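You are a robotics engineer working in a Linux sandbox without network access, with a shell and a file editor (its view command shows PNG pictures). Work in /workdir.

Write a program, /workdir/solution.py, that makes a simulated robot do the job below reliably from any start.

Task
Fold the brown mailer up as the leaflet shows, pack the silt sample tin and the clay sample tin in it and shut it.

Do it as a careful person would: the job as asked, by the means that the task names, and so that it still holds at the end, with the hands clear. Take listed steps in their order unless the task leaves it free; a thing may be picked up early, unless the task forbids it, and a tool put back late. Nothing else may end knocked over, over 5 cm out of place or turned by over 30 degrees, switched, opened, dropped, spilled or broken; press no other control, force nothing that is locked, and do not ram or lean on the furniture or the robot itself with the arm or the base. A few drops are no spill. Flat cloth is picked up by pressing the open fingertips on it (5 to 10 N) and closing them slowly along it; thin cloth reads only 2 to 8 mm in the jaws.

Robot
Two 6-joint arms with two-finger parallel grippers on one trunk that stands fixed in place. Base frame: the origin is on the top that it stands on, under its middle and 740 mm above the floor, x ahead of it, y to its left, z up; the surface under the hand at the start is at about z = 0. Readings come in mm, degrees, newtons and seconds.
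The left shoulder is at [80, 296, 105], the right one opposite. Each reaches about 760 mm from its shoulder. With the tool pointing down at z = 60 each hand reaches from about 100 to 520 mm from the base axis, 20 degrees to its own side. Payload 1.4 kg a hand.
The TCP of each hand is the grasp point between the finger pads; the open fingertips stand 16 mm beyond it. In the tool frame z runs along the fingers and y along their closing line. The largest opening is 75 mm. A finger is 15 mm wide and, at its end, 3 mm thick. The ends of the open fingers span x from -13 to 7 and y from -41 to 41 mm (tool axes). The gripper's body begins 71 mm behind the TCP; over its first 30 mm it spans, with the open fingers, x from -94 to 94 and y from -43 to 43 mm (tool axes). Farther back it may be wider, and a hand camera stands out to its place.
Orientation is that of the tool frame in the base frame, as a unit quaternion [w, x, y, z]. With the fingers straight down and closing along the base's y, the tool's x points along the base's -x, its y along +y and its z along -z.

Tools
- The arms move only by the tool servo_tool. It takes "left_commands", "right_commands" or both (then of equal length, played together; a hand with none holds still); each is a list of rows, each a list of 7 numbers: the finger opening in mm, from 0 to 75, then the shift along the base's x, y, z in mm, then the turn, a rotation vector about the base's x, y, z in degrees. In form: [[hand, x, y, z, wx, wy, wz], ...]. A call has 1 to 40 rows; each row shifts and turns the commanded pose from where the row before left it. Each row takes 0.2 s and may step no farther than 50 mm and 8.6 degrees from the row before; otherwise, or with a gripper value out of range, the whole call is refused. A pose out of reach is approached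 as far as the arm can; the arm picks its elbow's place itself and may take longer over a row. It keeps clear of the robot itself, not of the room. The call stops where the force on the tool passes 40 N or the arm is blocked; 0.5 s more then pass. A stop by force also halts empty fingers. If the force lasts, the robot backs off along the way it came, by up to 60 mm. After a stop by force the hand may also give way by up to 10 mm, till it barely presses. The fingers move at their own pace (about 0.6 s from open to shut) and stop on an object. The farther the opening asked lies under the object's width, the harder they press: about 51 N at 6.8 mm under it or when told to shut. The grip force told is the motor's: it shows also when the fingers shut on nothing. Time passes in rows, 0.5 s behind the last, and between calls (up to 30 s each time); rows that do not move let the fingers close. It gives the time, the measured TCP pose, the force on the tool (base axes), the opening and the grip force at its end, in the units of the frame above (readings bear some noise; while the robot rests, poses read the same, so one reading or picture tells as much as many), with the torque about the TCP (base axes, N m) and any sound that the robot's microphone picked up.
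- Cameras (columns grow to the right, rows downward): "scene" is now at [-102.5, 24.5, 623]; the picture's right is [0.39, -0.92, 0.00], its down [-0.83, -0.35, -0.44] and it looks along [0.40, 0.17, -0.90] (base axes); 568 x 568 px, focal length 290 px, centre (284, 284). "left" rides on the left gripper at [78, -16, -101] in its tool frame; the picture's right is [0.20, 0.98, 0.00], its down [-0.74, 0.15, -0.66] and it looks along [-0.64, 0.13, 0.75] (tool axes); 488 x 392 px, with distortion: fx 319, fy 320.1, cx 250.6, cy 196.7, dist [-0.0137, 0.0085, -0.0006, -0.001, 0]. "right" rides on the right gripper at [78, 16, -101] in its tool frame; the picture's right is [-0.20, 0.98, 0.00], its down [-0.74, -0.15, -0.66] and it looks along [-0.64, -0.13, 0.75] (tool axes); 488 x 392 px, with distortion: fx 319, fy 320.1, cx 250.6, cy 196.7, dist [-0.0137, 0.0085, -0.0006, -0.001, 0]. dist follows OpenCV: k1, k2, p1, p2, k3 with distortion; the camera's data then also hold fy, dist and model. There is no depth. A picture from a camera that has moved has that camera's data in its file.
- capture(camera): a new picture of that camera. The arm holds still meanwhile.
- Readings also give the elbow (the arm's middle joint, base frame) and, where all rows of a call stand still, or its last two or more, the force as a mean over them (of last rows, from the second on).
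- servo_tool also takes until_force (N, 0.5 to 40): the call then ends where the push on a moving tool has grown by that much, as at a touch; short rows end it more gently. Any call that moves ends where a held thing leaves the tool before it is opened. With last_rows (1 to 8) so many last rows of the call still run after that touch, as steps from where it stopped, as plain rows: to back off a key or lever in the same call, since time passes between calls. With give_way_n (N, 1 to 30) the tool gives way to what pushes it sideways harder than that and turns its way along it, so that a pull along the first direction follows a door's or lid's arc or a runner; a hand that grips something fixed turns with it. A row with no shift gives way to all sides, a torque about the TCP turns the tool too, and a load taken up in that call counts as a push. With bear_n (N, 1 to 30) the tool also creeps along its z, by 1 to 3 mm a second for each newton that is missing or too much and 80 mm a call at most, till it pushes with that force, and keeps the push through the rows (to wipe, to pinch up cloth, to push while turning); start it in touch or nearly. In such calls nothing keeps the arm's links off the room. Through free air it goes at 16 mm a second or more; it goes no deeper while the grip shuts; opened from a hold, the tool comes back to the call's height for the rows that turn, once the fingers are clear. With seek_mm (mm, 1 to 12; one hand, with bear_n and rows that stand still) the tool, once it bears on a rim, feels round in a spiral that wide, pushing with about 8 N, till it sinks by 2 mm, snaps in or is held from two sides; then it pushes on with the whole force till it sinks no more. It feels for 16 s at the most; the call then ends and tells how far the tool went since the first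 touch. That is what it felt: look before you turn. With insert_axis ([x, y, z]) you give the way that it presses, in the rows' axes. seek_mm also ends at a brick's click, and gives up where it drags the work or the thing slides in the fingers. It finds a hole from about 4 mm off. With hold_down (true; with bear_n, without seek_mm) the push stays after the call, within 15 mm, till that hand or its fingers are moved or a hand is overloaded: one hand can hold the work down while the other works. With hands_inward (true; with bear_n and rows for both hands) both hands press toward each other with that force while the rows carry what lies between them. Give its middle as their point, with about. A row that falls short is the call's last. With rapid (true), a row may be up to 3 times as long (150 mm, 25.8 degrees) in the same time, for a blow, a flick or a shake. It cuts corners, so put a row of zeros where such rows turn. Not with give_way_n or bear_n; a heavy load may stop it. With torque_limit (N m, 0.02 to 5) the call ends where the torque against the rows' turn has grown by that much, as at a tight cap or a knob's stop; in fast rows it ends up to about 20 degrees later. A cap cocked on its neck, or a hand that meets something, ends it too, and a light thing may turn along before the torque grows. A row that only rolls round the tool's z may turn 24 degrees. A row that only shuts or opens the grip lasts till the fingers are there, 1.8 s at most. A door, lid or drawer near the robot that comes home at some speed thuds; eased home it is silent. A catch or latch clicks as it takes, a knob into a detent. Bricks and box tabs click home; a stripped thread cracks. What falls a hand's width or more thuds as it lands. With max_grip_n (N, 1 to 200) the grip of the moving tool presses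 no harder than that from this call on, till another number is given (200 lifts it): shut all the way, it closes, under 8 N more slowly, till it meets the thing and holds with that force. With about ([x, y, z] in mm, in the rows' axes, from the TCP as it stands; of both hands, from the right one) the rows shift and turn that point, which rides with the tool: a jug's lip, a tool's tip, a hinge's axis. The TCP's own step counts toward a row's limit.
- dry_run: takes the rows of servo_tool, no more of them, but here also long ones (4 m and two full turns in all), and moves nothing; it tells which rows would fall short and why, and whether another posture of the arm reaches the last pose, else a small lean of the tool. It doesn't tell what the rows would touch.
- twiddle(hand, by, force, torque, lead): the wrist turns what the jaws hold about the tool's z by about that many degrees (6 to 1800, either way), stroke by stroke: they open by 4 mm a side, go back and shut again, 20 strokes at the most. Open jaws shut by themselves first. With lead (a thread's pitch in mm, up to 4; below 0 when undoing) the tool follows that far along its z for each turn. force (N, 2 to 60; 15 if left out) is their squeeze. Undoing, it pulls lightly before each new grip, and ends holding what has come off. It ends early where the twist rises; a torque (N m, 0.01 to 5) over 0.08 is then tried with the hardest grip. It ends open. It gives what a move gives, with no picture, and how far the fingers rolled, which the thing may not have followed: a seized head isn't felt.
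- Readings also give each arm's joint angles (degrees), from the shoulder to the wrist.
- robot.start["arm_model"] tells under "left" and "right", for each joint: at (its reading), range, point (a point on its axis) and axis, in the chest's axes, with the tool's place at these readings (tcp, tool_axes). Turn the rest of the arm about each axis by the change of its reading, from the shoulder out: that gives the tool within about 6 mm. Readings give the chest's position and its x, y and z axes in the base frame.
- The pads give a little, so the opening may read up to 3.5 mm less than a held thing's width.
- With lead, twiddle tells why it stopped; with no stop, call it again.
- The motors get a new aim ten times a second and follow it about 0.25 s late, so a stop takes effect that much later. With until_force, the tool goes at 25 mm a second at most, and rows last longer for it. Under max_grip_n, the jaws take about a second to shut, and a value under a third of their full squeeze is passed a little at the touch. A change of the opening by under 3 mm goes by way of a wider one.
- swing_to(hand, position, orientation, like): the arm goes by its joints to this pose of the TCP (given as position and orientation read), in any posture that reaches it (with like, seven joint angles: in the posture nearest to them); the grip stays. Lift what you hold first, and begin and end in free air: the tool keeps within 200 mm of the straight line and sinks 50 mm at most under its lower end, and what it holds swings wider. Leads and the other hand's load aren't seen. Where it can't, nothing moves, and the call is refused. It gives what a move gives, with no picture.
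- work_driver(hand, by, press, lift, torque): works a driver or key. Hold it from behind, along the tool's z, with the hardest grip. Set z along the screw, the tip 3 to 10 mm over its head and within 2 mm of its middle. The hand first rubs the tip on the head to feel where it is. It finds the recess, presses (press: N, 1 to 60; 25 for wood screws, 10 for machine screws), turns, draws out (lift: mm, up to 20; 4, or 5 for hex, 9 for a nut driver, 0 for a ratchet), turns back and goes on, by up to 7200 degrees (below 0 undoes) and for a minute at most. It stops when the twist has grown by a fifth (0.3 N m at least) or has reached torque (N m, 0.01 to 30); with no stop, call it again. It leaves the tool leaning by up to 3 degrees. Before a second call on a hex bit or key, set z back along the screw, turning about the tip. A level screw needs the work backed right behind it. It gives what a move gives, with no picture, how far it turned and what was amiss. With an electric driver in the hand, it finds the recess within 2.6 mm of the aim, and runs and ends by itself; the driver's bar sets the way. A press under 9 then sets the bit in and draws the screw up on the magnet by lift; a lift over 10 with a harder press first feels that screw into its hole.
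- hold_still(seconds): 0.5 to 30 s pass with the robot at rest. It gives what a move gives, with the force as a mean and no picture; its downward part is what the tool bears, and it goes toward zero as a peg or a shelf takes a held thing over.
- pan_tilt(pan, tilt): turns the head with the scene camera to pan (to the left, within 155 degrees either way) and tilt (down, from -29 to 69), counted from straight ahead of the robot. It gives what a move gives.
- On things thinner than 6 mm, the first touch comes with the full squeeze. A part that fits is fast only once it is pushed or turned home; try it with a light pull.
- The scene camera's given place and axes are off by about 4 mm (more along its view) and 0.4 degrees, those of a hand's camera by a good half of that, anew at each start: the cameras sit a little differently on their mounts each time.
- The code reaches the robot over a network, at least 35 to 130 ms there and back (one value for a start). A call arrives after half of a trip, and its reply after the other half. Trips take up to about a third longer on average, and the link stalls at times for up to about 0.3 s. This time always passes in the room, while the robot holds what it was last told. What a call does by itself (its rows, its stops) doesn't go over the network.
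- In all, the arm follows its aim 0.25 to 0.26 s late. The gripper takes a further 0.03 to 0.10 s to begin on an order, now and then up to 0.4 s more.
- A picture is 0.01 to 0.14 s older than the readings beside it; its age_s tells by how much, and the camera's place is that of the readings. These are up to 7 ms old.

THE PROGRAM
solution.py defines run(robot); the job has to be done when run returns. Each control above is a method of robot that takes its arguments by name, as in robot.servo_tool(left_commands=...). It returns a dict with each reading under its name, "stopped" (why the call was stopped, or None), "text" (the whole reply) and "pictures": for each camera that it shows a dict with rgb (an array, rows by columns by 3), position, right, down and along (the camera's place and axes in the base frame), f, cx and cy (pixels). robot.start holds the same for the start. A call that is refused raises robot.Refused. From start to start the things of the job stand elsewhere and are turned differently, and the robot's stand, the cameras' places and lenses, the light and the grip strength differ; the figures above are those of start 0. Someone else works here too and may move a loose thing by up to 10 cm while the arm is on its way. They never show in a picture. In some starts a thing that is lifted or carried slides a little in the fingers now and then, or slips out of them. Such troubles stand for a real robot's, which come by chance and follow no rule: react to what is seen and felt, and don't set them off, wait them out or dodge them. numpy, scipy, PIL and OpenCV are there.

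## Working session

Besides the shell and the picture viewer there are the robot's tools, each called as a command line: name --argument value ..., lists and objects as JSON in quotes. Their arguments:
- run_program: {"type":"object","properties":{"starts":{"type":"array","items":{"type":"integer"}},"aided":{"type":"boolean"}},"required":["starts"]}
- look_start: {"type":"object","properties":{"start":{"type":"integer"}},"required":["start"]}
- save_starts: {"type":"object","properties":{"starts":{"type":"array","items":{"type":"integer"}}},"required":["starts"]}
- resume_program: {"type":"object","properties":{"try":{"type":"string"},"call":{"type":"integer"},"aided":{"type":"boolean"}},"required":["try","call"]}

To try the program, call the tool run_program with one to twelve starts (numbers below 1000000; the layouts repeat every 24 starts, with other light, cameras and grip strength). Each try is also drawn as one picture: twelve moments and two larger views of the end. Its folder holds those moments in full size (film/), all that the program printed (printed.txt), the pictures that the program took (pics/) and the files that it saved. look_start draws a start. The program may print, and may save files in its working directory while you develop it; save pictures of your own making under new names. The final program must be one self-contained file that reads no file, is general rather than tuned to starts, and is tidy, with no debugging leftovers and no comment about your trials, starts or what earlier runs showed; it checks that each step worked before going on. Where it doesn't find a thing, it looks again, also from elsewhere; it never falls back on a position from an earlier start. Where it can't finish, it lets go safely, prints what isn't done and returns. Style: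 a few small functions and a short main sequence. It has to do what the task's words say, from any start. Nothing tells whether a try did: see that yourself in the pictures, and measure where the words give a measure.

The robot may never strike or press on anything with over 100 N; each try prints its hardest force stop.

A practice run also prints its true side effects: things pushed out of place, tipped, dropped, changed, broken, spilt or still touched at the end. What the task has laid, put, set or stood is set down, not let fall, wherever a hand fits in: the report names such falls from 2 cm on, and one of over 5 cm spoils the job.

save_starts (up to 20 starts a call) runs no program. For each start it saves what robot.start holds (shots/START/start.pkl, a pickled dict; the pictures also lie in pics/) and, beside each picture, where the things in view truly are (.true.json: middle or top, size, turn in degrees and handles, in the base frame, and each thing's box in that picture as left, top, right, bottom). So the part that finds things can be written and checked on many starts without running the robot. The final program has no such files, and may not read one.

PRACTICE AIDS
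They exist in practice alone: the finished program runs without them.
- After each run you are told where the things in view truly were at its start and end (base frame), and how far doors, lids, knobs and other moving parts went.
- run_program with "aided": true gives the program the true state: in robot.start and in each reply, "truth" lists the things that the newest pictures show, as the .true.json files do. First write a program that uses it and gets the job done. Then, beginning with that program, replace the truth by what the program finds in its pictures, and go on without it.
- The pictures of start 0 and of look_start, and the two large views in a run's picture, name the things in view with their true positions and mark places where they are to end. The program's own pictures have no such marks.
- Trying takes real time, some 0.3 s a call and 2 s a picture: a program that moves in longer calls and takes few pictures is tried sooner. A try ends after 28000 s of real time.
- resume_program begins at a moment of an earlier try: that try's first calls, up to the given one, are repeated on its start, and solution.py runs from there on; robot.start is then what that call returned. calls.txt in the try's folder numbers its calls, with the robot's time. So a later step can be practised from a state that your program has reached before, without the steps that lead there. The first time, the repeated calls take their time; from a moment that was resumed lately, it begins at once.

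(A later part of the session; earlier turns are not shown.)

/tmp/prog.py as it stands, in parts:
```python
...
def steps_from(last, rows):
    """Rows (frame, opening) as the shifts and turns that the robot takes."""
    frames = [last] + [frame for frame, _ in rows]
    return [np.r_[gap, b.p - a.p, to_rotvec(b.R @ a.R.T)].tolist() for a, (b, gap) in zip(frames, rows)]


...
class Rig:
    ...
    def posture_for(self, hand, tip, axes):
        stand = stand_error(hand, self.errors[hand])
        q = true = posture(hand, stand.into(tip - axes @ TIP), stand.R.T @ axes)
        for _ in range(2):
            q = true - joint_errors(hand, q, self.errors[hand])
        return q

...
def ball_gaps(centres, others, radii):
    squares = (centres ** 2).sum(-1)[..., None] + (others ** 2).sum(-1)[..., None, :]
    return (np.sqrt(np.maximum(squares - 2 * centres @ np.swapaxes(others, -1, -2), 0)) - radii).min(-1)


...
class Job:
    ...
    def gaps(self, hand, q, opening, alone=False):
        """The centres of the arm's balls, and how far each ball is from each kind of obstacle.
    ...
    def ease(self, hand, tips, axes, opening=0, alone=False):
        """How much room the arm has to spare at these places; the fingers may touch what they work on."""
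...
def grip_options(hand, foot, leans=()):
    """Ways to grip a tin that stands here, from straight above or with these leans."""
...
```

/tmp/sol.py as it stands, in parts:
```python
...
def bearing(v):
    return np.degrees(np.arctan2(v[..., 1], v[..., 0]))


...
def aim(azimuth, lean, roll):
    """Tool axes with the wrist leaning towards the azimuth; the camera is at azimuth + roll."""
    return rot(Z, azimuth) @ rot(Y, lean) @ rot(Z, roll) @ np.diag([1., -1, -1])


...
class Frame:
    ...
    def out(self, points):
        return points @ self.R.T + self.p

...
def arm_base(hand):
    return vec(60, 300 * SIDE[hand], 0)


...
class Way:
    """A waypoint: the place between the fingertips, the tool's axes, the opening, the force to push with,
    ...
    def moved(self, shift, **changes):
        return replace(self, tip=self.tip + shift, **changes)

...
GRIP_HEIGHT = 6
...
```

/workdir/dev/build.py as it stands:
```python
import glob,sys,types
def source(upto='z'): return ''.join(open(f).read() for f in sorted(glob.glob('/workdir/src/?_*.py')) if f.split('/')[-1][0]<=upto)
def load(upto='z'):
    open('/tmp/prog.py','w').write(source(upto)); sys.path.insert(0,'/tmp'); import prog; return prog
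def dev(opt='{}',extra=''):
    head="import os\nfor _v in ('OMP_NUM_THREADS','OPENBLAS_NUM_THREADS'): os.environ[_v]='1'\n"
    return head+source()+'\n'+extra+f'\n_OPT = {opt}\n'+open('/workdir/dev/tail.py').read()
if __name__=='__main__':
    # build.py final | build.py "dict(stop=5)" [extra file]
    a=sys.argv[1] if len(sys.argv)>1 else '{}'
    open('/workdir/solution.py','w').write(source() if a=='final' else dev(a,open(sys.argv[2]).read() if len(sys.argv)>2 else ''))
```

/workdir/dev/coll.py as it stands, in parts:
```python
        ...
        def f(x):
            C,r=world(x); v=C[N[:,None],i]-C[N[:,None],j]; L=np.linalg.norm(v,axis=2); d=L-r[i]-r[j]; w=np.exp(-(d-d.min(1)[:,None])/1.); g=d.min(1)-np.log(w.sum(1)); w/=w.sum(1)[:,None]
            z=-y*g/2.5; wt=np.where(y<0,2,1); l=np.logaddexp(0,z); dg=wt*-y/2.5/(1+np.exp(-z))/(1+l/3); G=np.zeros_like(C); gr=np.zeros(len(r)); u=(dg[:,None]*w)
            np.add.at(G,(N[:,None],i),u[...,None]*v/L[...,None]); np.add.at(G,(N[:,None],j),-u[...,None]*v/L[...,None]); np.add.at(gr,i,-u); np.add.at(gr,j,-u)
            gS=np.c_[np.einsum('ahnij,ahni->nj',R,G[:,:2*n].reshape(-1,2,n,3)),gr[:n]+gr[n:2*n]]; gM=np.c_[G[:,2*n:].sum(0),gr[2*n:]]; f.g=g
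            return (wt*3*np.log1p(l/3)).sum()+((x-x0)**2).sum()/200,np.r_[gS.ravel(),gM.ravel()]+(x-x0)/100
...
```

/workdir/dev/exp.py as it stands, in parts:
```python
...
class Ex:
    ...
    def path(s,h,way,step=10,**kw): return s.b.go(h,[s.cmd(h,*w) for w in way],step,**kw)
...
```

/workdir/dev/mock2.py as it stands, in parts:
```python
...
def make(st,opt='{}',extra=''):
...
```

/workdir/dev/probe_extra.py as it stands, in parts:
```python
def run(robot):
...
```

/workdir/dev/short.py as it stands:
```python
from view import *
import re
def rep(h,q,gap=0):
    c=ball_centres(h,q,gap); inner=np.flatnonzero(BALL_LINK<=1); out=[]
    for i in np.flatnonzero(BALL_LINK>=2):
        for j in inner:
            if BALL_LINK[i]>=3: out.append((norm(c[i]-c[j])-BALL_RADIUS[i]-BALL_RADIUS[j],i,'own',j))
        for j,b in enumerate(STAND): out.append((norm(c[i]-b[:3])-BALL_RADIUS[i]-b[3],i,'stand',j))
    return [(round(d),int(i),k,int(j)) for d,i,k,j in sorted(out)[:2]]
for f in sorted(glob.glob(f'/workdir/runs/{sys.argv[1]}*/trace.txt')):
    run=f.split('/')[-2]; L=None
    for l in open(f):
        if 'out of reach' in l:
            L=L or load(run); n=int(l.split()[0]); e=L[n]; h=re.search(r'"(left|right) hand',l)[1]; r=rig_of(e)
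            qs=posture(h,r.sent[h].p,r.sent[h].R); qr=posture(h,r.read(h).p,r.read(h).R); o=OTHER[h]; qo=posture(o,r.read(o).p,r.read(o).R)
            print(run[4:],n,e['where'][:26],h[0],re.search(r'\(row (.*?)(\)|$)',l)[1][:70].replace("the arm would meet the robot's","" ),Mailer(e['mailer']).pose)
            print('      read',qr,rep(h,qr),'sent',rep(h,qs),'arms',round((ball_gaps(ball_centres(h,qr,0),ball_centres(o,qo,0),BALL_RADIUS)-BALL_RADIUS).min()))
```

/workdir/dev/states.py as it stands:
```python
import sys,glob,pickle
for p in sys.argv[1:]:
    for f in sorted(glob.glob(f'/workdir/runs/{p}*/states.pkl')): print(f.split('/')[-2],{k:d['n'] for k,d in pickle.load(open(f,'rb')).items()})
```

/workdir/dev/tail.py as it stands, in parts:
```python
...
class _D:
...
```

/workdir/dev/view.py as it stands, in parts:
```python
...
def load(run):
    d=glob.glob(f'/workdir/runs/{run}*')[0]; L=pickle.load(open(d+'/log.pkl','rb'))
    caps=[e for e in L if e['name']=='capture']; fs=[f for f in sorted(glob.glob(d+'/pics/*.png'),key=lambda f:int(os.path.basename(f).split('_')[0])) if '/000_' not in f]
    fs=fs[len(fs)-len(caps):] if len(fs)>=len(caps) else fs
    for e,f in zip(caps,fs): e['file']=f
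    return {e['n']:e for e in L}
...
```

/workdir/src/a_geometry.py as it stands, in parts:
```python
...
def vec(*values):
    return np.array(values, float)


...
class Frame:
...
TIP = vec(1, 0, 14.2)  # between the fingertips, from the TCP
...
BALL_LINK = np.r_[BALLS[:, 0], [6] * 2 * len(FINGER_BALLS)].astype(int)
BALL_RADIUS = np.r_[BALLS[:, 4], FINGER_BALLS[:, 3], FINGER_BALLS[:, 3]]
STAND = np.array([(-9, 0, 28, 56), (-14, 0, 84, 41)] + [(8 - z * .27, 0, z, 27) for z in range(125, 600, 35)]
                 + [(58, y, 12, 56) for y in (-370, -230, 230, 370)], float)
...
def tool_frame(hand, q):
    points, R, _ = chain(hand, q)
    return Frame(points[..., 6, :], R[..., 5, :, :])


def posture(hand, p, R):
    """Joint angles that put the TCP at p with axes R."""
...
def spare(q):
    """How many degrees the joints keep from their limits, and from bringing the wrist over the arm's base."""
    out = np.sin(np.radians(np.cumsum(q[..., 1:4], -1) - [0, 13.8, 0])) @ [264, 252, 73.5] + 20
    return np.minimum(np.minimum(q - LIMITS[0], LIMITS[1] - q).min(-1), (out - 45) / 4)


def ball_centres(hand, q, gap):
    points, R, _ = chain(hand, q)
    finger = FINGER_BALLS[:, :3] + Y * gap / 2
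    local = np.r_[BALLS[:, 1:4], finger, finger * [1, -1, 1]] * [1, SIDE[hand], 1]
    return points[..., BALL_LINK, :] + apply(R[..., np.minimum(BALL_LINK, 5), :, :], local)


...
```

```bash
cd /workdir; cat src/c_vision.py
```

```text
# ---------------------------------------------------------------- pictures

class Picture:
    """A white-balanced, undistorted picture, its camera's frame and which of its pixels show more than the robot."""

    def __init__(self, data):
        self.K = np.array([(data['f'], 0, data['cx']), (0, data.get('fy', data['f']), data['cy']), (0, 0, 1)])
        self.camera = Frame(vec(*data['position']), np.column_stack([data[k] for k in ('right', 'down', 'along')]))
        rgb = data['rgb'].astype(np.float32)
        if 'dist' in data:
            rgb = cv2.undistort(rgb, self.K, np.array(data['dist']))
        smooth = cv2.blur(rgb, (5, 5)).reshape(-1, 3)
        pale = smooth[smooth.max(1) < 252]
        pale = pale[pale[:, 2] >= np.percentile(pale[:, 2], 90)]
        self.rgb = rgb = cv2.GaussianBlur(rgb, (0, 0), .7) / np.median(pale, 0)
        self.warmth = rgb[..., 0] - rgb[..., 2]
        self.brown = np.clip((self.warmth / (rgb.sum(2) + .15) - .075) * 25, -1, 1)
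        self.clear = cv2.erode((rgb.sum(2) > 0).astype(np.float32), np.ones((5, 5)), borderValue=0)

    def project(self, points, camera=None):
        local = (camera or self.camera).into(points) @ self.K.T
        return local[..., :2] / np.maximum(local[..., 2:], 1)

    def rays(self, pixels):
        rays = np.insert(pixels, 2, 1, axis=-1) @ (self.camera.R @ np.linalg.inv(self.K)).T
        return rays / norm(rays)[..., None]

    def on_plane(self, pixels, z):
        rays = self.rays(pixels)
        return self.camera.p + rays * (z - self.camera.p[2]) / np.minimum(rays[..., 2:], -1e-3)

    @staticmethod
    def sample(layer, pixels):
        return map_coordinates(layer, [pixels[..., 1], pixels[..., 0]], order=1)

    def hide(self, balls, leaflet=None, step=4):
        """Marks what lies behind these balls or on the leaflet as not seen."""
        height, width = self.clear.shape
        rays = self.rays(np.dstack(np.meshgrid(np.arange(1.5, width, step), np.arange(1.5, height, step))))
        offsets = balls[:, :3] - self.camera.p
        apart = norm(offsets) > balls[:, 3] + 15
        hidden = (rays @ offsets[apart].T > np.sqrt(norm(offsets[apart]) ** 2 - balls[apart, 3] ** 2)).any(2)
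        if leaflet:
            sheet = leaflet @ SHEET
            eye, towards = sheet.into(self.camera.p), rays @ sheet.R
            depth = -eye[2] / np.where(np.abs(towards[..., 2]) < 1e-6, 1e-6, towards[..., 2])
            spot = eye + towards * depth[..., None]
            hidden |= (depth > 0) & (np.abs(spot[..., 0]) < 205) & (np.abs(spot[..., 1] - 150) < 148)
        self.clear *= cv2.resize((~hidden).astype(np.float32), (width, height), interpolation=cv2.INTER_NEAREST)


def silhouette(shape, faces):
    """Fills panels given as the pixels of their two faces."""
    mask = np.zeros(shape, np.uint8)
    for corners in faces:
        cv2.fillConvexPoly(mask, cv2.convexHull(np.round(corners.reshape(-1, 2) * 8).astype(np.int32)), 1, shift=3)
    return mask.astype(np.float32)


def agreement(picture, mailer):
    """How many more pixels within the mailer's silhouette are brown than not, and how many are seen."""
    seen = silhouette(picture.clear.shape, [picture.project(s) for s in mailer.solids()]) * picture.clear
    return (seen * picture.brown).sum(), seen.sum()


def search_pose(picture, mailer, reach, turns, cell=3):
    """The mailer shifted by up to reach and turned by one of the turns so that it covers the brown best."""
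    size, pad = 300 // cell, reach // cell
    steps = np.arange(-size - pad, size + pad + 1) * cell
    ground = mailer.frame.p * [1, 1, 0] + np.dstack([*np.meshgrid(steps, steps), np.full((len(steps),) * 2, CARD)])
    evidence = picture.sample(picture.brown * picture.clear, picture.project(ground))
    best = None
    for turn in turns:
        shadows = [picture.on_plane(picture.project(s), CARD) - mailer.frame.p
                   for s in mailer.but({'yaw': mailer['yaw'] + turn}).solids()]
        inside = silhouette((2 * size + 1,) * 2, [s[..., :2] / cell + size for s in shadows])
        template = 1.7 * inside - .7 * cv2.dilate(inside, np.ones((15, 15)))
        _, score, _, (i, j) = cv2.minMaxLoc(cv2.matchTemplate(evidence, template, cv2.TM_CCORR))
        if best is None or score > best[0]:
            best = score, {'x': mailer['x'] + (i - pad) * cell, 'y': mailer['y'] + (j - pad) * cell,
                           'yaw': wrap(mailer['yaw'] + turn)}
    return mailer.but(best[1])


def search_angle(picture, mailer, name, angles):
    """The mailer with this panel at the angle that agrees best; a tie goes to the angle that was expected."""
    tried = [mailer.but({name: angle}) for angle in (mailer[name], *angles)]
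    return max(tried, key=lambda m: agreement(picture, m)[0] - .3 * abs(m[name] - mailer[name]))


@dataclass
class Edges:
    """Points of the blank's outline, and the places and directions in which a picture shows them."""
    points: np.ndarray
    panels: np.ndarray
    pixels: np.ndarray
    normals: np.ndarray
    expected: int

    def misses(self, picture, mailer, camera=None):
        return ((picture.project(mailer.place(self.points, self.panels), camera) - self.pixels) * self.normals).sum(1)


def outline_samples(picture, mailer):
    """The edge points on the silhouette: their numbers, places in the blank, pixels and outward normals."""
    under, over, ahead = (mailer.place(EDGE_POINT + d, EDGE_PANEL) for d in (0, Z * CARD, EDGE_ALONG))
    raised = under[:, 2] > 10
    under, over, ahead = map(picture.project, (under, over, ahead))
    normals = (ahead - under) @ [(0, 1), (-1, 0)] / (norm(ahead - under)[:, None] + 1e-9)
    mask = silhouette(picture.clear.shape, [picture.project(s) for s in mailer.solids()])
    middle, beside = (under + over) / 2, normals * (2.5 + norm(over - under)[:, None] / 2)
    sides = picture.sample(mask, middle - beside) - picture.sample(mask, middle + beside)
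    normals *= np.sign(sides)[:, None]
    # Near the table a cut edge lies in shade, so there the brown ends with the face that is turned to the camera.
    facing = np.array([frame.into(picture.camera.p)[2] > 0 for frame in mailer.panels.values()])[EDGE_PANEL]
    top = np.where(raised, ((over - under) * normals).sum(1) > 0, facing)[:, None]
    outer = np.abs(sides) > .7
    return EDGE_PANEL[outer], (EDGE_POINT + top * Z * CARD)[outer], np.where(top, over, under)[outer], normals[outer]


def match_edges(picture, mailer, width):
    """Looks across the silhouette's outline, by width pixels each way, for the step from brown to not brown."""
    panels, points, pixels, normals = outline_samples(picture, mailer)
    steps = np.arange(-width - 1, width + 1.1, .5)
    across = pixels[:, None] + normals[:, None] * steps[:, None]
    in_view = picture.sample(picture.clear, across).min(1) > .5
    warmth = picture.sample(picture.warmth, across)
    drop = warmth[:, :-4] - warmth[:, 4:]
    row, k = np.arange(len(drop)), drop[:, 1:-1].argmax(1) + 1
    before, peak, after = drop[row, k - 1], drop[row, k], drop[row, k + 1]
    offset = steps[k + 2] + .5 * np.clip(.5 * (before - after) / np.minimum(before - 2 * peak + after, -1e-6), -1, 1)
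    pixels = pixels + normals * offset[:, None]
    beyond = 2 + CARD * picture.K[0, 0] / norm(mailer.frame.p - picture.camera.p)
    found = in_view & (peak > .03) & (picture.sample(picture.brown, pixels + normals * beyond) < 0)
    found &= picture.sample(picture.brown, pixels - normals * 2.5) > 0
    return Edges(points[found], panels[found], pixels[found], normals[found], in_view.sum())


def fit_outline(picture, mailer, spreads, widths):
    """Adjusts the named parts of the mailer's state, each trusted to its spread, to the outline in the picture.

    Gives the mailer, its edges and the share of the outline in view that was found where it should be."""
    def varied(x):
        return mailer.but({name: mailer[name] + spread * k for (name, spread), k in zip(spreads.items(), x)})

    def costs(x):
        misses = edges.misses(picture, varied(x)) / scale
        tamed = 2 * np.sqrt(1 + misses ** 2) - 2 if width > 4 else np.log1p(misses ** 2)
        return np.r_[scale * np.sign(misses) * np.sqrt(tamed), x]
    x = np.zeros(len(spreads))
    for width in widths:
        edges, scale = match_edges(picture, varied(x), width), max(.6, width / 6)
        x = least_squares(costs, x, max_nfev=12).x
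    fitted = varied(x)
    return fitted, edges, (np.abs(edges.misses(picture, fitted)) < 1.5).sum() / max(edges.expected, 30)


def find_leaflet(picture):
    """The leaflet's frame, from its three by three drawings with white between them; None if it is not seen."""
    def spots(columns, rows):
        return SHEET.out(np.array([(a, b, 0.) for a in columns for b in rows]))
    drawn, blank = spots((-150, -110, -20, 20, 110, 150), (58, 138, 218)), spots((-66, 66), (58, 138, 218))
    blank = np.r_[blank, spots((-130, 0, 130), (8, 270)), spots((-165, -35, 95), (168,)), spots((-200, 200), (58, 138))]
    points, weights = np.r_[drawn, blank], np.r_[[1] * len(drawn), [-1] * len(blank)]
    ink = np.clip(picture.warmth / (picture.rgb.sum(2) + .15) / .04 - 1, -1, 1)
    evidence = cv2.GaussianBlur(ink * picture.clear, (0, 0), 1.5)

    def best(middle, shifts, turns):
        feet = middle + np.array([(a, b, 0) for a in shifts for b in shifts])
        found = []
        for turn in turns:
            R = rot(Z, turn)
            scores = picture.sample(evidence, picture.project(feet[:, None] + points @ R.T)) @ weights
            scores[(feet - picture.camera.p) @ R[:, 1] < 0] = 0
            found.append((scores.max(), turn, feet[scores.argmax()]))
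        return max(found, key=lambda f: f[0])
    _, turn, foot = best(vec(100, 0, 0), np.arange(-540, 541, 15), range(0, 360, 6))
    score, turn, foot = best(foot, np.arange(-18, 19, 3), turn + np.arange(-6, 7))
    return Frame(foot, rot(Z, turn)) if score > 15 else None


def find_tins(picture):
    """The feet of the tins in view. From above, a tin is a pale disc with dark lettering that stands out from its shade."""
    light = np.log(picture.rgb.min(2).clip(0) + .1)
    tops = np.dstack([*np.mgrid[-300:700:3, -750:750:3], np.full((334, 500), TIN_HEIGHT)])
    pixels, radius = picture.project(tops), np.hypot(*np.mgrid[-30:31:3, -30:31:3])
    text, label, rim, shade = (np.float32(ring / ring.sum()) for ring in (
        radius < 11, np.abs(radius - 16) < 3, np.abs(radius - 22) < 2, np.abs(radius - 26) < 3))
    likeness = np.pad(np.max([cv2.matchTemplate(picture.sample(light, pixels), template, cv2.TM_CCOEFF_NORMED)
                              for template in (label - shade, 2 * label - text - rim)], 0), 10)
    peaks = (likeness == cv2.dilate(likeness, np.ones((13, 13)))) & (likeness > .2)
    peaks &= cv2.blur(picture.sample(picture.clear, pixels), (11, 11)) > .7
    peaks &= picture.camera.p[2] - TIN_HEIGHT > .45 * norm(tops - picture.camera.p)
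    shifts = np.array([(a, b, 0) for a in range(-6, 7) for b in range(-6, 7)])
    spokes = heading(np.arange(0, 360, 15))[:, None] * np.arange(27)[:, None]
    found = []
    for top in tops[peaks][np.argsort(-likeness[peaks])[:30]]:
        polar = picture.sample(light, picture.project(top + shifts[:, None, None] + spokes))
        roundness = np.tanh((polar[..., 16:24] - polar[..., 19:27]) / .1).mean(1).max(1)
        best = roundness.argmax()
        if roundness[best] > .6 and polar[best, :, 14:20].max(1).mean() - polar[best, :, :11].mean() > .05:
            found.append((roundness[best], (top + shifts[best]) * [1., 1, 0]))
    return [foot for _, foot in sorted(found, key=lambda f: -f[0])]


# ---------------------------------------------------------------- calibration

@dataclass
class Sighting:
    """The flat blank's edges in one picture, with the camera's and tool's frames as they were read."""
    camera: str
    picture: Picture
    camera_read: Frame
    tool_read: Frame
    edges: Edges
    lie: int


def true_camera(camera, camera_read, tool_read, errors):
    if camera not in SIDE:
        return camera_read @ nudged(errors[camera])
    mount = tool_read.inverse() @ camera_read
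    return true_tool(camera, tool_read, errors[camera]) @ mount @ nudged(errors[camera][15:])


def blank_edges(picture, mailer):
    """The flat blank's edges in a picture whose camera may be some centimetres and degrees off; None if unsure."""
    mailer = search_pose(picture, mailer, 48, range(-8, 9, 2))
    free = {'x': 30, 'y': 30, 'z': 20, 'pitch': 6, 'roll': 6, 'yaw': 6}
    fitted, edges, share = fit_outline(picture, mailer, free, (18, 12, 8, 5, 3, 3))
    good = np.abs(edges.misses(picture, fitted)) < 1.5
    if share > .6 and good.sum() > 40:
        return Edges(edges.points[good], edges.panels[good], edges.pixels[good], edges.normals[good], edges.expected)


def calibrate(sightings, lies, touches):
    """The errors of both arms and of the head's camera that explain the touches and the sightings of the blank as it lay."""
    def unpack(x):
        errors = {hand: ARM_ERROR_MEAN + ARM_ERROR_SPREAD * part for hand, part in zip(SIDE, x[:42].reshape(2, -1))}
        errors['scene'] = HEAD_ERROR_SPREAD * x[42:48]
        return errors, [lie.but({k: lie[k] + 10 * d for k, d in zip(('x', 'y', 'yaw'), part)})
                        for lie, part in zip(lies, x[48:].reshape(-1, 3))]

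    def view_misses(x):
        errors, blanks = unpack(x)
        return [s.edges.misses(s.picture, blanks[s.lie], true_camera(s.camera, s.camera_read, s.tool_read, errors))
                / np.sqrt(len(s.edges.pixels)) for s in sightings]

    def touch_misses(x):
        errors = unpack(x)[0]
        return [(true_tool(hand, reading, errors[hand]).out(TIP)[2] - height) / 2 for hand, reading, height in touches]
    x = np.zeros(48 + 3 * len(lies))
    while True:
        x = least_squares(lambda x: np.concatenate([x / 2.5, touch_misses(x), *view_misses(x)]), x, ftol=1e-3).x
        rms = [norm(misses) for misses in view_misses(x)]
        if max(rms) < 3:
            return unpack(x)
        del sightings[int(np.argmax(rms))]
```

```bash
cd /workdir/dev; (python3 pushsim.py 2 16 > /tmp/p16.txt 2>&1 &) ; timeout 500 python3 mock2.py "dict(steps=lambda s:[s[0]]+s[2:4]+s[5:])" 18; grep -E "MOCK|no route|TROUBLE" /tmp/trace18.txt | cut -c1-200; cat /tmp/p16.txt; python3 states.py 080
```

```text
# 18 ALL OK 777.4000000000004 
   pics 70 cpu 27 pushes 1
191   MOCK right servo_tool<stroke<lock_side<persist {'other': 4}
215   MOCK left servo_tool<stroke<lock_side<persist {'other': 4}
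trouble 2 38 Trouble('a sample tin cannot be moved aside') ['clear_table:1237', 'move_aside:1220'] 
trouble 2 38 Trouble('a sample tin cannot be moved aside') ['clear_table:1237', 'move_aside:1220'] 
trouble 2 38 Trouble('a sample tin cannot be moved aside') ['clear_table:1237', 'move_aside:1220'] 
trouble 2 38 Trouble('a sample tin cannot be moved aside') ['clear_table:1237', 'move_aside:1220'] 
trouble 2 38 Trouble('a sample tin cannot be moved aside') ['clear_table:1237', 'move_aside:1220'] 
FAILED 2 Trouble(Trouble('a sample tin cannot be moved aside')) ['persist:1883'] 
16 ['FAIL no way [0, 0] []', 'FAIL no way [0, 0] []']
080_start24 {0: 0, 1: 8, 2: 61, 3: 74, 4: 113, 5: 166}
080_start25 {0: 0, 1: 8, 2: 61, 3: 74, 4: 187, 5: 240, 6: 273}
080_start27 {0: 0, 1: 8, 2: 61, 3: 74, 4: 237, 5: 290}
080_start28 {0: 0, 1: 8, 2: 61, 3: 75, 4: 247, 5: 301, 6: 334, 7: 374, 8: 403, 9: 445, 10: 481, 11: 515, 12: 550, 13: 580}
080_start31 {0: 0, 1: 8, 2: 61, 3: 74, 4: 106, 5: 159, 6: 193}
080_start32 {0: 0, 1: 8, 2: 61, 3: 74, 4: 185, 5: 238, 6: 274}
080_start34 {0: 0, 1: 8, 2: 61, 3: 94, 4: 130, 5: 183}
080_start35 {0: 0, 1: 8, 2: 61, 3: 74, 4: 111, 5: 164, 6: 198, 7: 242, 8: 275, 9: 317, 10: 353, 11: 387, 12: 420, 13: 450, 14: 478, 15: 497, 16: 507}
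080_start36 {0: 0, 1: 8, 2: 61, 3: 74, 4: 161, 5: 215, 6: 248}
080_start38 {0: 0, 1: 8, 2: 61, 3: 74, 4: 94, 5: 145}
080_start39 {0: 0, 1: 8, 2: 61, 3: 74, 4: 92, 5: 145}
080_start40 {0: 0, 1: 8, 2: 61, 3: 78, 4: 106, 5: 159}
```

```bash
cd /workdir/dev; cat > /tmp/t.py <<'E'
import os; os.environ['OPENBLAS_NUM_THREADS']=os.environ['OMP_NUM_THREADS']='1'
import sys; sys.path.insert(0,'/workdir/dev')
import mock2,numpy as np
os.chdir('/tmp')
S,mock=mock2.make(16,'dict(stop=2,steps=lambda s:[s[0]]+s[:1])'); S.run(mock); job=S._D.job
print(job.tins, job.mailer.pose)
for foot in job.tins:
  for hand in S.SIDE:
    opts=S.grip_options(hand,foot,(20,35))
    tips,axes=(np.array([[getattr(w,p) for w in ways] for *_,ways in opts]) for p in ('tip','axes'))
    e=job.ease(hand,tips,axes,75).min(1)
    k=np.argsort(-e)[:5]
    for i in k:
        q=job.rig.posture_for(hand,tips[i],axes[i]); g=job.gaps(hand,q,75)[1]
        print(hand,foot,i,opts[i][1],round(e[i],1),q[1],S.spare(q),g[...,0].min(),g[1,:,0].argmin())
E
python3 /tmp/t.py; grep -E "pick_up|tins|TROUBLE" ../runs/080_start40/trace.txt | head -20 | cut -c1-220
```

```text
ALL OK 3.2 
[array([156., 460.,   0.]), array([  58., -170.,    0.])] [120. 101. -95.]
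left [156. 460.   0.] 20 40 34.4 [-64.4 -19.9 143.8  46.7  71.8 -64. ] [24.  31.2] 40.52470331156103 27
left [156. 460.   0.] 15 0 34.4 [-48.4  -8.2 136.1  51.3  90.  -49.4] [21.5 36.7] 51.26281447543397 39
left [156. 460.   0.] 2 0 34.4 [-66.5  -5.8 134.   51.   90.   32.5] [22. 37.] 43.8166850323243 33
left [156. 460.   0.] 1 0 34.4 [-62.9  -4.4 132.7  50.9  90.   16.1] [22.2 37.1] 43.32974273849095 27
left [156. 460.   0.] 16 0 34.3 [-51.6  -5.8 134.   51.   90.  -32.5] [22. 37.] 40.30186975682936 27
right [156. 460.   0.] 45 70 -50.2 [72.4 81.6 13.3 90.7 55.4 77.4] [-14.7 -14.7] -17.41555674568916 39
right [156. 460.   0.] 33 70 -50.2 [ 93.2  81.6  13.3  90.7 124.6 -77.4] [-14.7 -14.7] -64.95683102012902 19
right [156. 460.   0.] 32 70 -50.2 [ 87.8  77.6  13.3  90.9 125.1  96.1] [-14.7 -14.7] -32.50963277776729 28
right [156. 460.   0.] 44 70 -50.2 [ 77.8  77.6  13.3  90.9  54.9 -96.1] [-14.7 -14.7] -3.849732728860282 34
right [156. 460.   0.] 0 0 -50.2 [82.8 77.6 13.3 87.3 90.   0. ] [-14.7 -14.7] -45.014203056780985 46
left [  58. -170.    0.] 24 40 -0.7 [90.2 36.1 78.7 43.3 90.   0. ] [35.8 44.7] 5.3094717553734085 32
left [  58. -170.    0.] 38 70 -9.4 [ 90.2  24.1 102.6  16.3  90.    0. ] [63.8 71.7] -3.427073477651078 27
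left [  58. -170.    0.] 40 70 -17.4 [ 94.9  26.9  97.5  23.7 109.1  29.5] [55.4 64.3] -11.410287116931855 39
left [  58. -170.    0.] 26 40 -17.7 [ 91.5  37.4  76.2  47.2 100.3  29.7] [31.2 40.8] -11.677493020500897 39
left [  58. -170.    0.] 36 70 -17.8 [ 85.6  26.9  97.5  23.7  70.9 -29.5] [55.4 64.3] -11.759389396143575 31
right [  58. -170.    0.] 17 0 -7.9 [ 85.8 -17.8 143.4  53.8  90.   14.9] [18.6 31.6] -1.8782587024378614 27
right [  58. -170.    0.] 22 40 -15.8 [ 95.8 -41.9 154.2  50.3 101.3  33.2] [13.3 17.5] -9.826494747582707 33
right [  58. -170.    0.] 16 0 -18.9 [ 80.9 -19.4 144.4  54.4  90.   30. ] [18.  30.6] -12.851328879401699 31
right [  58. -170.    0.] 2 0 -20.0 [100.9 -19.4 144.4  54.4  90.  -30. ] [18.  30.6] -13.989499731311916 39
right [  58. -170.    0.] 11 0 -21.2 [ 73.9 -39.4 153.8  65.1  90.  123.1] [-5.1 -5.1] -29.56103312347023 34
0   tins [  59. -169.    0.] [158. 460.   0.] true [[156.0, 460.0, 12.0], [58.0, -170.0, 12.0]] note_tins<survey<persist
61 == 2 moving the tins aside
62   tins [  53. -171.    0.] true [[156.0, 460.0, 12.0], [58.0, -170.0, 12.0]] note_tins<search_tins<clear_ta
65   tins [  52. -168.    0.] true [[156.0, 460.0, 12.0], [58.0, -170.0, 12.0]] note_tins<pick_up<move_aside<c
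68  pick_up right [  53. -171.    6.] True 45.4
71 TROUBLE Trouble('stopped in row 6 (right hand): the force on the tool passed its limit at 40 N (the readings are from after the stop); the commanded pose is now the measured one') ['clear_table:1198', 'move_aside:1185
78   tins [ 208. -395.    0.] true [[156.0, 460.0, 12.0], [218.0, -398.0, 12.0]] note_tins<search_tins<clear_ta
336 TROUBLE Trouble('an arm fell short') ['lift_lid:1598', 'pin_down:1567', '_g:1903', 'pin:758', '_g:1903', 'land:747', 'follow:721', 'play:706'] rwi=19 @96,13,-92
429 TROUBLE Trouble('the back panel does not stay folded') ['lift_lid:1605', 'check:1555'] rwi=34 @99,16,-89
471 TROUBLE Trouble('the back panel does not stay folded') ['lift_lid:1605', 'check:1555'] rwi=51 @99,16,-89
```

```bash
cd /workdir/dev; cat off.py | head -30; cat > /tmp/t.py <<'E'
import sys; sys.path.insert(0,'/workdir/dev')
from view import *
L=load('080_start40')
for n in range(62,72):
    e=L[n]; f=Frame(*e['sent']['right']); q=posture('right',f.p,f.R); c=ball_centres('right',q,75)
    inner=BALL_LINK<=1
    own=np.where(BALL_LINK>=3,ball_gaps(c,c[inner],BALL_RADIUS[inner]),999)-BALL_RADIUS
    st=ball_gaps(c,STAND[:,:3],STAND[:,3])-BALL_RADIUS; st[BALL_LINK==0]=999
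    print(n,e['name'],e['where'][:40],q.round(),f.p.round(),own.min().round(),own.argmin(),st.min().round(),st.argmin())
print(L[64]['errors']['right'].round(1))
E
python3 /tmp/t.py
```

```text
import sys,pickle,json,time,glob; sys.path.insert(0,'/workdir/dev')
import build; P=build.load(); from prog import *
import cam as C, kin
np.set_printoptions(precision=1,suppress=True,linewidth=200)
def six(j): return np.delete(np.array(j,float),2)
def reading(st,h): return Frame(vec(*st[h+'_position']),kin.q2R(st[h+'_orientation']))
E0={'left':ARM_ERROR_MEAN*1.,'right':ARM_ERROR_MEAN*1.,'scene':np.zeros(6)}
def balls(r,errors=E0):
    B=[]
    for h in SIDE:
        t=true_tool(h,reading(r,h),errors[h]); B.append(np.c_[ball_centres(h,posture(h,t.p,t.R)[0],r[h+'_finger_gap']),BALL_RADIUS*1.1+4])
    return np.r_[B[0],B[1],STAND]
def picture(e,errors=E0,leaf=None):
    pic=Picture(e['c']); n=pic.camera; t=reading(e['state'],e['cam']) if e['cam']!='scene' else None
    pic.camera=true_camera(e['cam'],n,t,errors); pic.hide(balls(e['state'],errors),leaf); return pic,n,t
def draw(pic,e=None,m=None):
    im=np.clip(pic.rgb*200,0,255).astype(np.uint8); im[pic.clear<.5]//=2
    if m:
        for s in m.solids(): cv2.polylines(im,[np.round(pic.project(s[1])*8).astype(np.int32)],True,(0,200,255),1,cv2.LINE_AA,3)
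    if e:
        for p in e.pixels: cv2.circle(im,(int(p[0]+.5),int(p[1]+.5)),1,(0,255,0),-1)
    return im
def sheet(ims,c=4,f='/tmp/m.png',k=1):
    H=max(i.shape[0] for i in ims);W=max(i.shape[1] for i in ims); ims=[np.pad(i,((0,H-i.shape[0]),(0,W-i.shape[1]),(0,0))) for i in ims]
    ims+=[ims[0]*0]*(-len(ims)%c); cv2.imwrite(f,cv2.resize(np.vstack([np.hstack(ims[i:i+c]) for i in range(0,len(ims),c)]),None,fx=k,fy=k,interpolation=cv2.INTER_AREA if k<1 else cv2.INTER_CUBIC)[:,:,::-1])
NAMES={'front wall':'front','back wall':'back','lid':'lid','tuck flap':'flap'}
for h in SIDE: NAMES.update({f'{h} front ear':f'{h} front ear',f'{h} back ear':f'{h} back ear',f'{h} lid wing':f'{h} wing',f'{h} outer wall':f'{h} wall',f'{h} wall top':f'{h} rim',f'{h} inner wall':f'{h} lining'})
def true_mailer(known):
    t=known['brown mailer']; return Mailer(dict(x=t['centre'][0],y=t['centre'][1],yaw=t['yaw'],**{NAMES[k]:v['now'] for k,v in known.items() if k in NAMES}))
62 capture picture<picture<search_tins<clear_table< [ 12. -15.  95.  72.  90.  -0.] [ 311. -247.  229.] 97.0 27 63.0 2
63 dry_run first_blocked<travel<reach<pick_up<move_ [ 12. -15.  95.  72.  90.  -0.] [ 311. -247.  229.] 97.0 27 63.0 2
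64 servo_tool travel<reach<pick_up<move_aside<clear_ta [ 92. -23. 132.  65.  88.  24.] [  32. -149.   81.] 47.0 27 25.0 31
65 capture picture<picture<pick_up<move_aside<clear [ 92. -23. 132.  65.  88.  24.] [  32. -149.   81.] 47.0 27 25.0 31
66 servo_tool pick_up<move_aside<clear_table<persist [ 92. -21. 137.  58.  88.  25.] [  31. -145.   56.] 37.0 27 15.0 31
67 servo_tool pick_up<move_aside<clear_table<persist [ 93. -18. 143.  49.  88.  25.] [  30. -144.   20.] 25.0 27 9.0 33
68 servo_tool pick_up<move_aside<clear_table<persist [ 92. -20. 139.  56.  88.  25.] [  30. -145.   46.] 33.0 27 12.0 31
69 dry_run first_blocked<travel<reach<move_aside<cl [ 92. -20. 139.  56.  88.  25.] [  30. -145.   46.] 33.0 27 12.0 31
70 servo_tool travel<reach<move_aside<clear_table<pers [-21. -20. 140.  56.  89. -89.] [ 220. -407.   42.] 58.0 46 62.0 2
71 servo_tool move_aside<clear_table<persist [-21. -22. 132.  66.  89. -89.] [ 220. -407.   82.] 60.0 46 62.0 2
[-0.3 -0.4  1.3  3.8  0.5 -5.6  0.   0.   0.4  0.5 15.3  2.4  5.1 -0.8 -1.1 -0.4  0.2 -0.6  0.1  0.1  0.1]
```

```bash
cd /workdir/dev; cat > /tmp/t.py <<'E'
import os; os.environ['OPENBLAS_NUM_THREADS']=os.environ['OMP_NUM_THREADS']='1'
import sys,glob,pickle; sys.path.insert(0,'/workdir/dev')
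import mock2,numpy as np
os.chdir('/tmp')
S,mock=mock2.make(16,'dict(stop=2,steps=lambda s:[s[0]]+s[:1])'); S.run(mock); job=S._D.job
from sol import *
E=[pickle.load(open(f,'rb'))[2]['errors'] for f in sorted(glob.glob('/workdir/runs/080*/states.pkl'))]
def opts(hand,foot,leans,rs,ts):
    home = bearing(arm_base(hand) - foot)
    turned = [(0, aim(home, 0, roll)) for roll in range(0, 360, rs)]
    turned += [(lean, aim(home + turn, lean, roll)) for lean in leans for turn in range(-180, 180, ts) for roll in (0, 180)]
    grips = [(lean, Way(foot + Z * GRIP_HEIGHT, axes, 75)) for lean, axes in turned]
    return [(hand, 2 * lean, [grip.moved(grip.axes[:, 2] * -60), grip]) for lean, grip in grips]
foot=job.tins[1]
for e in E:
  job.rig.errors=e; out=[]
  for hand in S.SIDE:
   for o in (grip_options(hand,foot,(20,35)),opts(hand,foot,(10,20,35),10,15)):
    tips,axes=(np.array([[getattr(w,p) for w in ways] for *_,ways in o]) for p in ('tip','axes'))
    ee=job.ease(hand,tips,axes,75).min(1); out.append((hand[0],round(ee.max()),o[ee.argmax()][1]//2))
  print(out)
E
python3 /tmp/t.py; python3 short.py 080 2>&1 | tail -40 | cut -c1-200
```

```text
ALL OK 3.2 
[('l', -4, 0), ('l', -4, 0), ('r', -4, 0), ('r', 1, 20)]
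[('l', -7, 20), ('l', -7, 20), ('r', -3, 0), ('r', 0, 10)]
[('l', -6, 20), ('l', -5, 20), ('r', -16, 0), ('r', -7, 35)]
[('l', -10, 35), ('l', -3, 10), ('r', -8, 0), ('r', -5, 10)]
[('l', -6, 0), ('l', -6, 0), ('r', -4, 0), ('r', 1, 20)]
[('l', 4, 20), ('l', 4, 20), ('r', -4, 0), ('r', 2, 10)]
[('l', -8, 20), ('l', -8, 20), ('r', -4, 0), ('r', -4, 0)]
[('l', 0, 0), ('l', 0, 0), ('r', -10, 0), ('r', -5, 20)]
[('l', -4, 0), ('l', -4, 0), ('r', -10, 0), ('r', 1, 20)]
[('l', -10, 0), ('l', -7, 20), ('r', -4, 0), ('r', -4, 0)]
[('l', 0, 0), ('l', 0, 0), ('r', -8, 0), ('r', 0, 20)]
[('l', -1, 0), ('l', -1, 0), ('r', -3, 0), ('r', 0, 10)]
start24 220 push_blank<lay_blank<prise r 4:  body; short by 4.0 mm and 0.0 degree [ 86.3   6.2 -90.9]
      read [ 79.  -31.6 152.8  49.5  81.4  54.7] [(9, 35, 'stand', 17), (10, 26, 'stand', 17)] sent [(23, 27, 'own', 1), (44, 27, 'own', 2)] arms 313
start24 231 push_blank<lay_blank<prise r 4:  body; short by 4.0 mm and 0.0 degree [ 86.3   6.3 -91. ]
      read [ 78.2 -31.7 152.7  49.3  81.1  53.5] [(10, 35, 'stand', 17), (10, 26, 'stand', 17)] sent [(22, 27, 'own', 1), (43, 27, 'own', 2)] arms 314
start24 242 push_blank<lay_blank<prise r 7:  body; short by 3.0 mm and 0.0 degree [ 86.3   6.3 -91. ]
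      read [ 74.8 -26.7 150.2  51.4  82.8  53.8] [(8, 33, 'stand', 17), (8, 35, 'stand', 17)] sent [(21, 27, 'own', 1), (36, 27, 'stand', 17)] arms 305
start25 280 stroke<slide_forward<raise l 1:  body; short by 9.0 mm and 0.0 degree [ 97.2  24.1 -90.2]
      read [ 69.2 -28.6 141.9  43.5  78.3 -21.4] [(0, 27, 'own', 1), (34, 27, 'own', 2)] sent [(10, 27, 'own', 1), (17, 27, 'stand', 18)] arms 25
start25 295 stroke<slide_forward<raise l 2:  body; short by 9.0 mm and 0.0 degree [ 97.2  24.2 -90.2]
      read [ 69.4 -28.3 143.   41.8  78.4 -21.4] [(0, 27, 'own', 1), (33, 27, 'own', 0)] sent [(10, 27, 'own', 1), (17, 27, 'stand', 18)] arms 31
start25 310 stroke<slide_forward<raise l 2:  body; short by 7.0 mm and 0.0 degree [ 97.3  24.  -90.3]
      read [ 69.7 -27.4 143.5  40.5  78.5 -20.9] [(0, 27, 'own', 1), (32, 27, 'own', 0)] sent [(10, 27, 'own', 1), (17, 27, 'stand', 18)] arms 28
start27 311 pin<pin_down<lift_lid<pers l 1:  body; short by 6.0 mm and 1.0 degree [ 89.4  17.1 -90.7]
      read [ 92.1  -4.  132.4  33.9  99.5  -2.2] [(-1, 21, 'stand', 1), (0, 18, 'stand', 1)] sent [(-6, 18, 'stand', 1), (2, 21, 'stand', 1)] arms 95
start27 341 pin<pin_down<lift_lid<pers l 1:  body; short by 5.0 mm and 1.0 degree [ 87.2  17.2 -90.5]
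      read [ 92.4  -4.1 132.5  34.   99.3  -1.8] [(-3, 21, 'stand', 1), (-2, 18, 'stand', 1)] sent [(-7, 18, 'stand', 1), (0, 21, 'stand', 1)] arms 96
start31 101 push_blank<lay_blank<persi l 30:  body; short by 5.0 mm and 0.0 degre [ 141.6   39.4 -109.6]
      read [ 79.  -21.4 148.   57.3 123.8  78. ] [(23, 35, 'stand', 18), (24, 37, 'stand', 18)] sent [(3, 33, 'stand', 18), (3, 35, 'stand', 18)] arms 293
start32 281 stroke<slide_forward<raise l 1:  body; short by 4.0 mm and 0.0 degree [ 88.7   7.  -82.4]
      read [ 74.6 -25.3 140.1  44.   85.1  -5.9] [(0, 27, 'own', 1), (29, 27, 'own', 2)] sent [(-3, 27, 'own', 1), (5, 27, 'stand', 18)] arms 10
start32 296 stroke<slide_forward<raise l 1:  body; short by 11.0 mm and 0.0 degre [ 88.7   7.  -82.4]
      read [ 74.2 -26.1 139.5  45.4  84.5  -6. ] [(0, 27, 'own', 1), (26, 27, 'own', 2)] sent [(-3, 27, 'own', 1), (5, 27, 'stand', 18)] arms 9
start32 306 travel<reach<approach<slid l 14:  body; short by 6.0 mm and 2.0 degre [ 88.7   7.1 -82.4]
      read [ 73.5 -26.9 139.5  45.7  85.2  -4.9] [(0, 27, 'own', 1), (25, 27, 'own', 2)] sent [(0, 27, 'own', 1), (27, 27, 'own', 2)] arms 269
start34 204 pin<pin_down<lift_lid<pers l 3:  body; short by 6.0 mm and 1.0 degree [ 88.7  15.4 -88.5]
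      read [ 92.   -3.8 132.1  33.5  99.1   0.4] [(-2, 21, 'stand', 1), (3, 18, 'stand', 1)] sent [(-3, 18, 'stand', 1), (0, 21, 'stand', 1)] arms 97
start38 167 pin<pin_down<lift_lid<pers l 1:  body; short by 4.0 mm and 1.0 degree [ 88.   23.2 -93.2]
      read [ 91.4  -5.2 133.4  32.5  98.4 -10.2] [(-3, 18, 'stand', 1), (2, 21, 'stand', 1)] sent [(-8, 18, 'stand', 1), (6, 21, 'stand', 1)] arms 82
start39 165 land<pin<pin_down<lift_lid l 3:  body; short by 3.0 mm and 0.0 degree [ 88.4  14.9 -91. ]
      read [ 93.7  -3.7 130.   32.8  99.8  -3.1] [(-6, 21, 'stand', 1), (4, 24, 'stand', 1)] sent [(-13, 21, 'stand', 1), (-3, 18, 'stand', 1)] arms 91
start39 195 land<pin<pin_down<lift_lid l 1:  body; short by 3.0 mm and 0.0 degree [ 88.4  14.5 -91. ]
      read [ 93.8  -4.6 130.3  33.1  99.7  -3.3] [(-5, 21, 'stand', 1), (5, 18, 'stand', 1)] sent [(-12, 21, 'stand', 1), (-1, 18, 'stand', 1)] arms 94
start40 336 land<pin<pin_down<lift_lid l 1:  body; short by 3.0 mm and 0.0 degree [ 88.8  11.7 -91.9]
      read [ 91.9  -3.1 130.7  31.   98.5  -2.2] [(-3, 21, 'stand', 1), (6, 24, 'stand', 1)] sent [(-4, 21, 'stand', 1), (5, 24, 'stand', 1)] arms 77
```

```bash
cd /workdir/dev; cat > /tmp/probe.py <<'E'
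def _probe(job):
    rig=job.rig; out=[]
    def test(hand,a,b,axes,gap):
        fr=lambda tip:Frame(tip-axes@TIP,axes)
        if min(spare(posture(hand,fr(t).p,axes)) for t in (a,b))<1: return
        qs=[rig.q(hand),posture(hand,fr(a+Z*130).p,axes)]
        tool=tool_frame(hand,np.linspace(*qs,5)); rows=[(Frame(p,R),gap) for p,R in zip(tool.p[1:],tool.R[1:])]+[(fr(a+(b-a)*k),gap) for k in np.linspace(0,1,36)]
        text=rig.robot.dry_run(**{f'{hand}_commands':steps_from(rig.sent[hand],rows)})['text']
        r=[int(x) for x in re.findall(r'\(row (\d+)',text)]
        out.append(dict(hand=hand,gap=gap,rows=[(f.p,f.R) for f,_ in rows],text=text,r=r))
    for gap in (75,0):
      for x in (45,70,95):
        for hand,az,lean,roll in (('right',-90,0,0),('right',-90,0,30),('right',-90,0,-30),('right',-90,10,60),('right',-90,10,-60),('right',90,15,180),('left',90,20,0),('left',90,10,0),('left',90,10,30),('left',90,10,-60)):
            test(hand,vec(x,-130,6),vec(x,-200,6),aim(az,lean,roll),gap)
      for y in (-170,-200,-230):
        for hand,az,lean,roll in (('left',110,20,0),('left',110,20,60),('left',110,20,-70),('right',0,0,-60),('right',0,20,180),('right',0,20,-120)):
            test(hand,vec(190,y,6),vec(85,y,6),aim(az,lean,roll),gap)
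      for hand,az,lean,roll in (('left',90,20,0),('left',90,20,90),('left',90,20,-90)):
        test(hand,vec(58,-200,90),vec(58,-200,20),aim(az,lean,roll),gap)
    _pk.dump(out,open('probe.pkl','wb')); print(len(out))
E
python3 build.py "dict(steps=lambda s:[('park',lambda j:j.park(*SIDE)),('probe',_probe)])" /tmp/probe.py; cat mock.py | head -5 >/dev/null; echo ok
```

```text
ok
```

run_program --starts '[0]' --aided true

```text
start 0: the program ran to its end; ended at 12 s after 108 calls; force stops 0; side effects: none; picture: runs/082_start0/film.png
truly, at the start (base frame, mm): brown mailer middle [136.0, 154.0, 2.0], turned -89.0 degrees; silt sample tin middle [117.0, 486.0, 12.0], turned 150.0 degrees; brown mailer inside top [140.0, 154.0, 3.0], turned -89.0 degrees; clay sample tin middle [338.0, -176.0, 12.0], turned 123.0 degrees; brown mailer tuck flap middle [374.0, 158.0, 2.0], turned to -0.0 degrees (shut 90.0, open 0.0); brown mailer left lid wing middle [297.0, 253.0, 2.0], turned to 0.0 degrees (shut 90.0, open 0.0); brown mailer lid middle [298.0, 156.0, 2.0], turned to -0.0 degrees (shut 90.0, open 0.0); mailer leaflet middle [517.0, 105.0, 133.0], turned -80.0 degrees; brown mailer left back ear middle [215.0, 263.0, 2.0], turned to 0.0 degrees (shut 90.0, open 0.0); brown mailer back wall middle [218.0, 155.0, 2.0], turned to -0.0 degrees (shut 90.0, open 0.0); brown mailer right lid wing middle [300.0, 59.0, 2.0], turned to 0.0 degrees (shut 90.0, open 0.0); brown mailer right back ear middle [218.0, 46.0, 2.0], turned to 0.0 degrees (shut 90.0, open 0.0); brown mailer left outer wall middle [134.0, 270.0, 2.0], turned to -0.0 degrees (shut 90.0, open 0.0); brown mailer left wall top middle [134.0, 300.0, 2.0], turned to 0.0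 degrees (shut 90.0, open 0.0); brown mailer left inner wall middle [133.0, 331.0, 2.0], turned to 0.0 degrees (shut 90.0, open 0.0); brown mailer right outer wall middle [138.0, 38.0, 2.0], turned to -0.0 degrees (shut 90.0, open 0.0)
truly, at the end (base frame, mm): brown mailer middle [136.0, 154.0, 2.0], turned -89.0 degrees; brown mailer inside top [140.0, 154.0, 3.0], turned -89.0 degrees; clay sample tin middle [338.0, -176.0, 12.0], turned 123.0 degrees; brown mailer left lid wing middle [297.0, 253.0, 2.0], turned to 0.0 degrees (shut 90.0, open 0.0); brown mailer lid middle [298.0, 156.0, 2.0], turned to -0.0 degrees (shut 90.0, open 0.0); brown mailer left back ear middle [215.0, 263.0, 2.0], turned to 0.0 degrees (shut 90.0, open 0.0); brown mailer tuck flap middle [374.0, 158.0, 2.0], turned to -0.0 degrees (shut 90.0, open 0.0); brown mailer back wall middle [218.0, 155.0, 2.0], turned to -0.0 degrees (shut 90.0, open 0.0); brown mailer left outer wall middle [134.0, 270.0, 2.0], turned to -0.0 degrees (shut 90.0, open 0.0); brown mailer left wall top middle [134.0, 300.0, 2.0], turned to 0.0 degrees (shut 90.0, open 0.0); mailer leaflet middle [517.0, 105.0, 133.0], turned -80.0 degrees; brown mailer right lid wing middle [300.0, 59.0, 2.0], turned to 0.0 degrees (shut 90.0, open 0.0); brown mailer left inner wall middle [133.0, 331.0, 2.0], turned to 0.0 degrees (shut 90.0, open 0.0); brown mailer right back ear middle [218.0, 46.0, 2.0], turned to 0.0 degrees (shut 90.0, open 0.0); brown mailer left front ear middle [54.0, 261.0, 2.0], turned to -0.0 degrees (shut 90.0, open 0.0); brown mailer front wall middle [55.0, 152.0, 2.0], turned to 0.0 degrees (shut 90.0, open 0.0)
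truly, parts that move: brown mailer tuck flap turns from 90 (shut) to 0 (open) degrees: -0 at the start, -0 to -0 on the way, -0 at the end; brown mailer left lid wing turns from 90 (shut) to 0 (open) degrees: 0 at the start, 0 to 0 on the way, 0 at the end; brown mailer lid turns from 90 (shut) to 0 (open) degrees: -0 at the start, -0 to -0 on the way, -0 at the end; brown mailer left back ear turns from 90 (shut) to 0 (open) degrees: 0 at the start, 0 to 0 on the way, 0 at the end; brown mailer back wall turns from 90 (shut) to 0 (open) degrees: -0 at the start, -0 to -0 on the way, -0 at the end; brown mailer right lid wing turns from 90 (shut) to 0 (open) degrees: 0 at the start, 0 to 0 on the way, 0 at the end; brown mailer right back ear turns from 90 (shut) to 0 (open) degrees: 0 at the start, 0 to 0 on the way, 0 at the end; brown mailer left outer wall turns from 90 (shut) to 0 (open) degrees: -0 at the start, -0 to -0 on the way, -0 at the end
102
ALL OK 4.7  @136,154,-89
```

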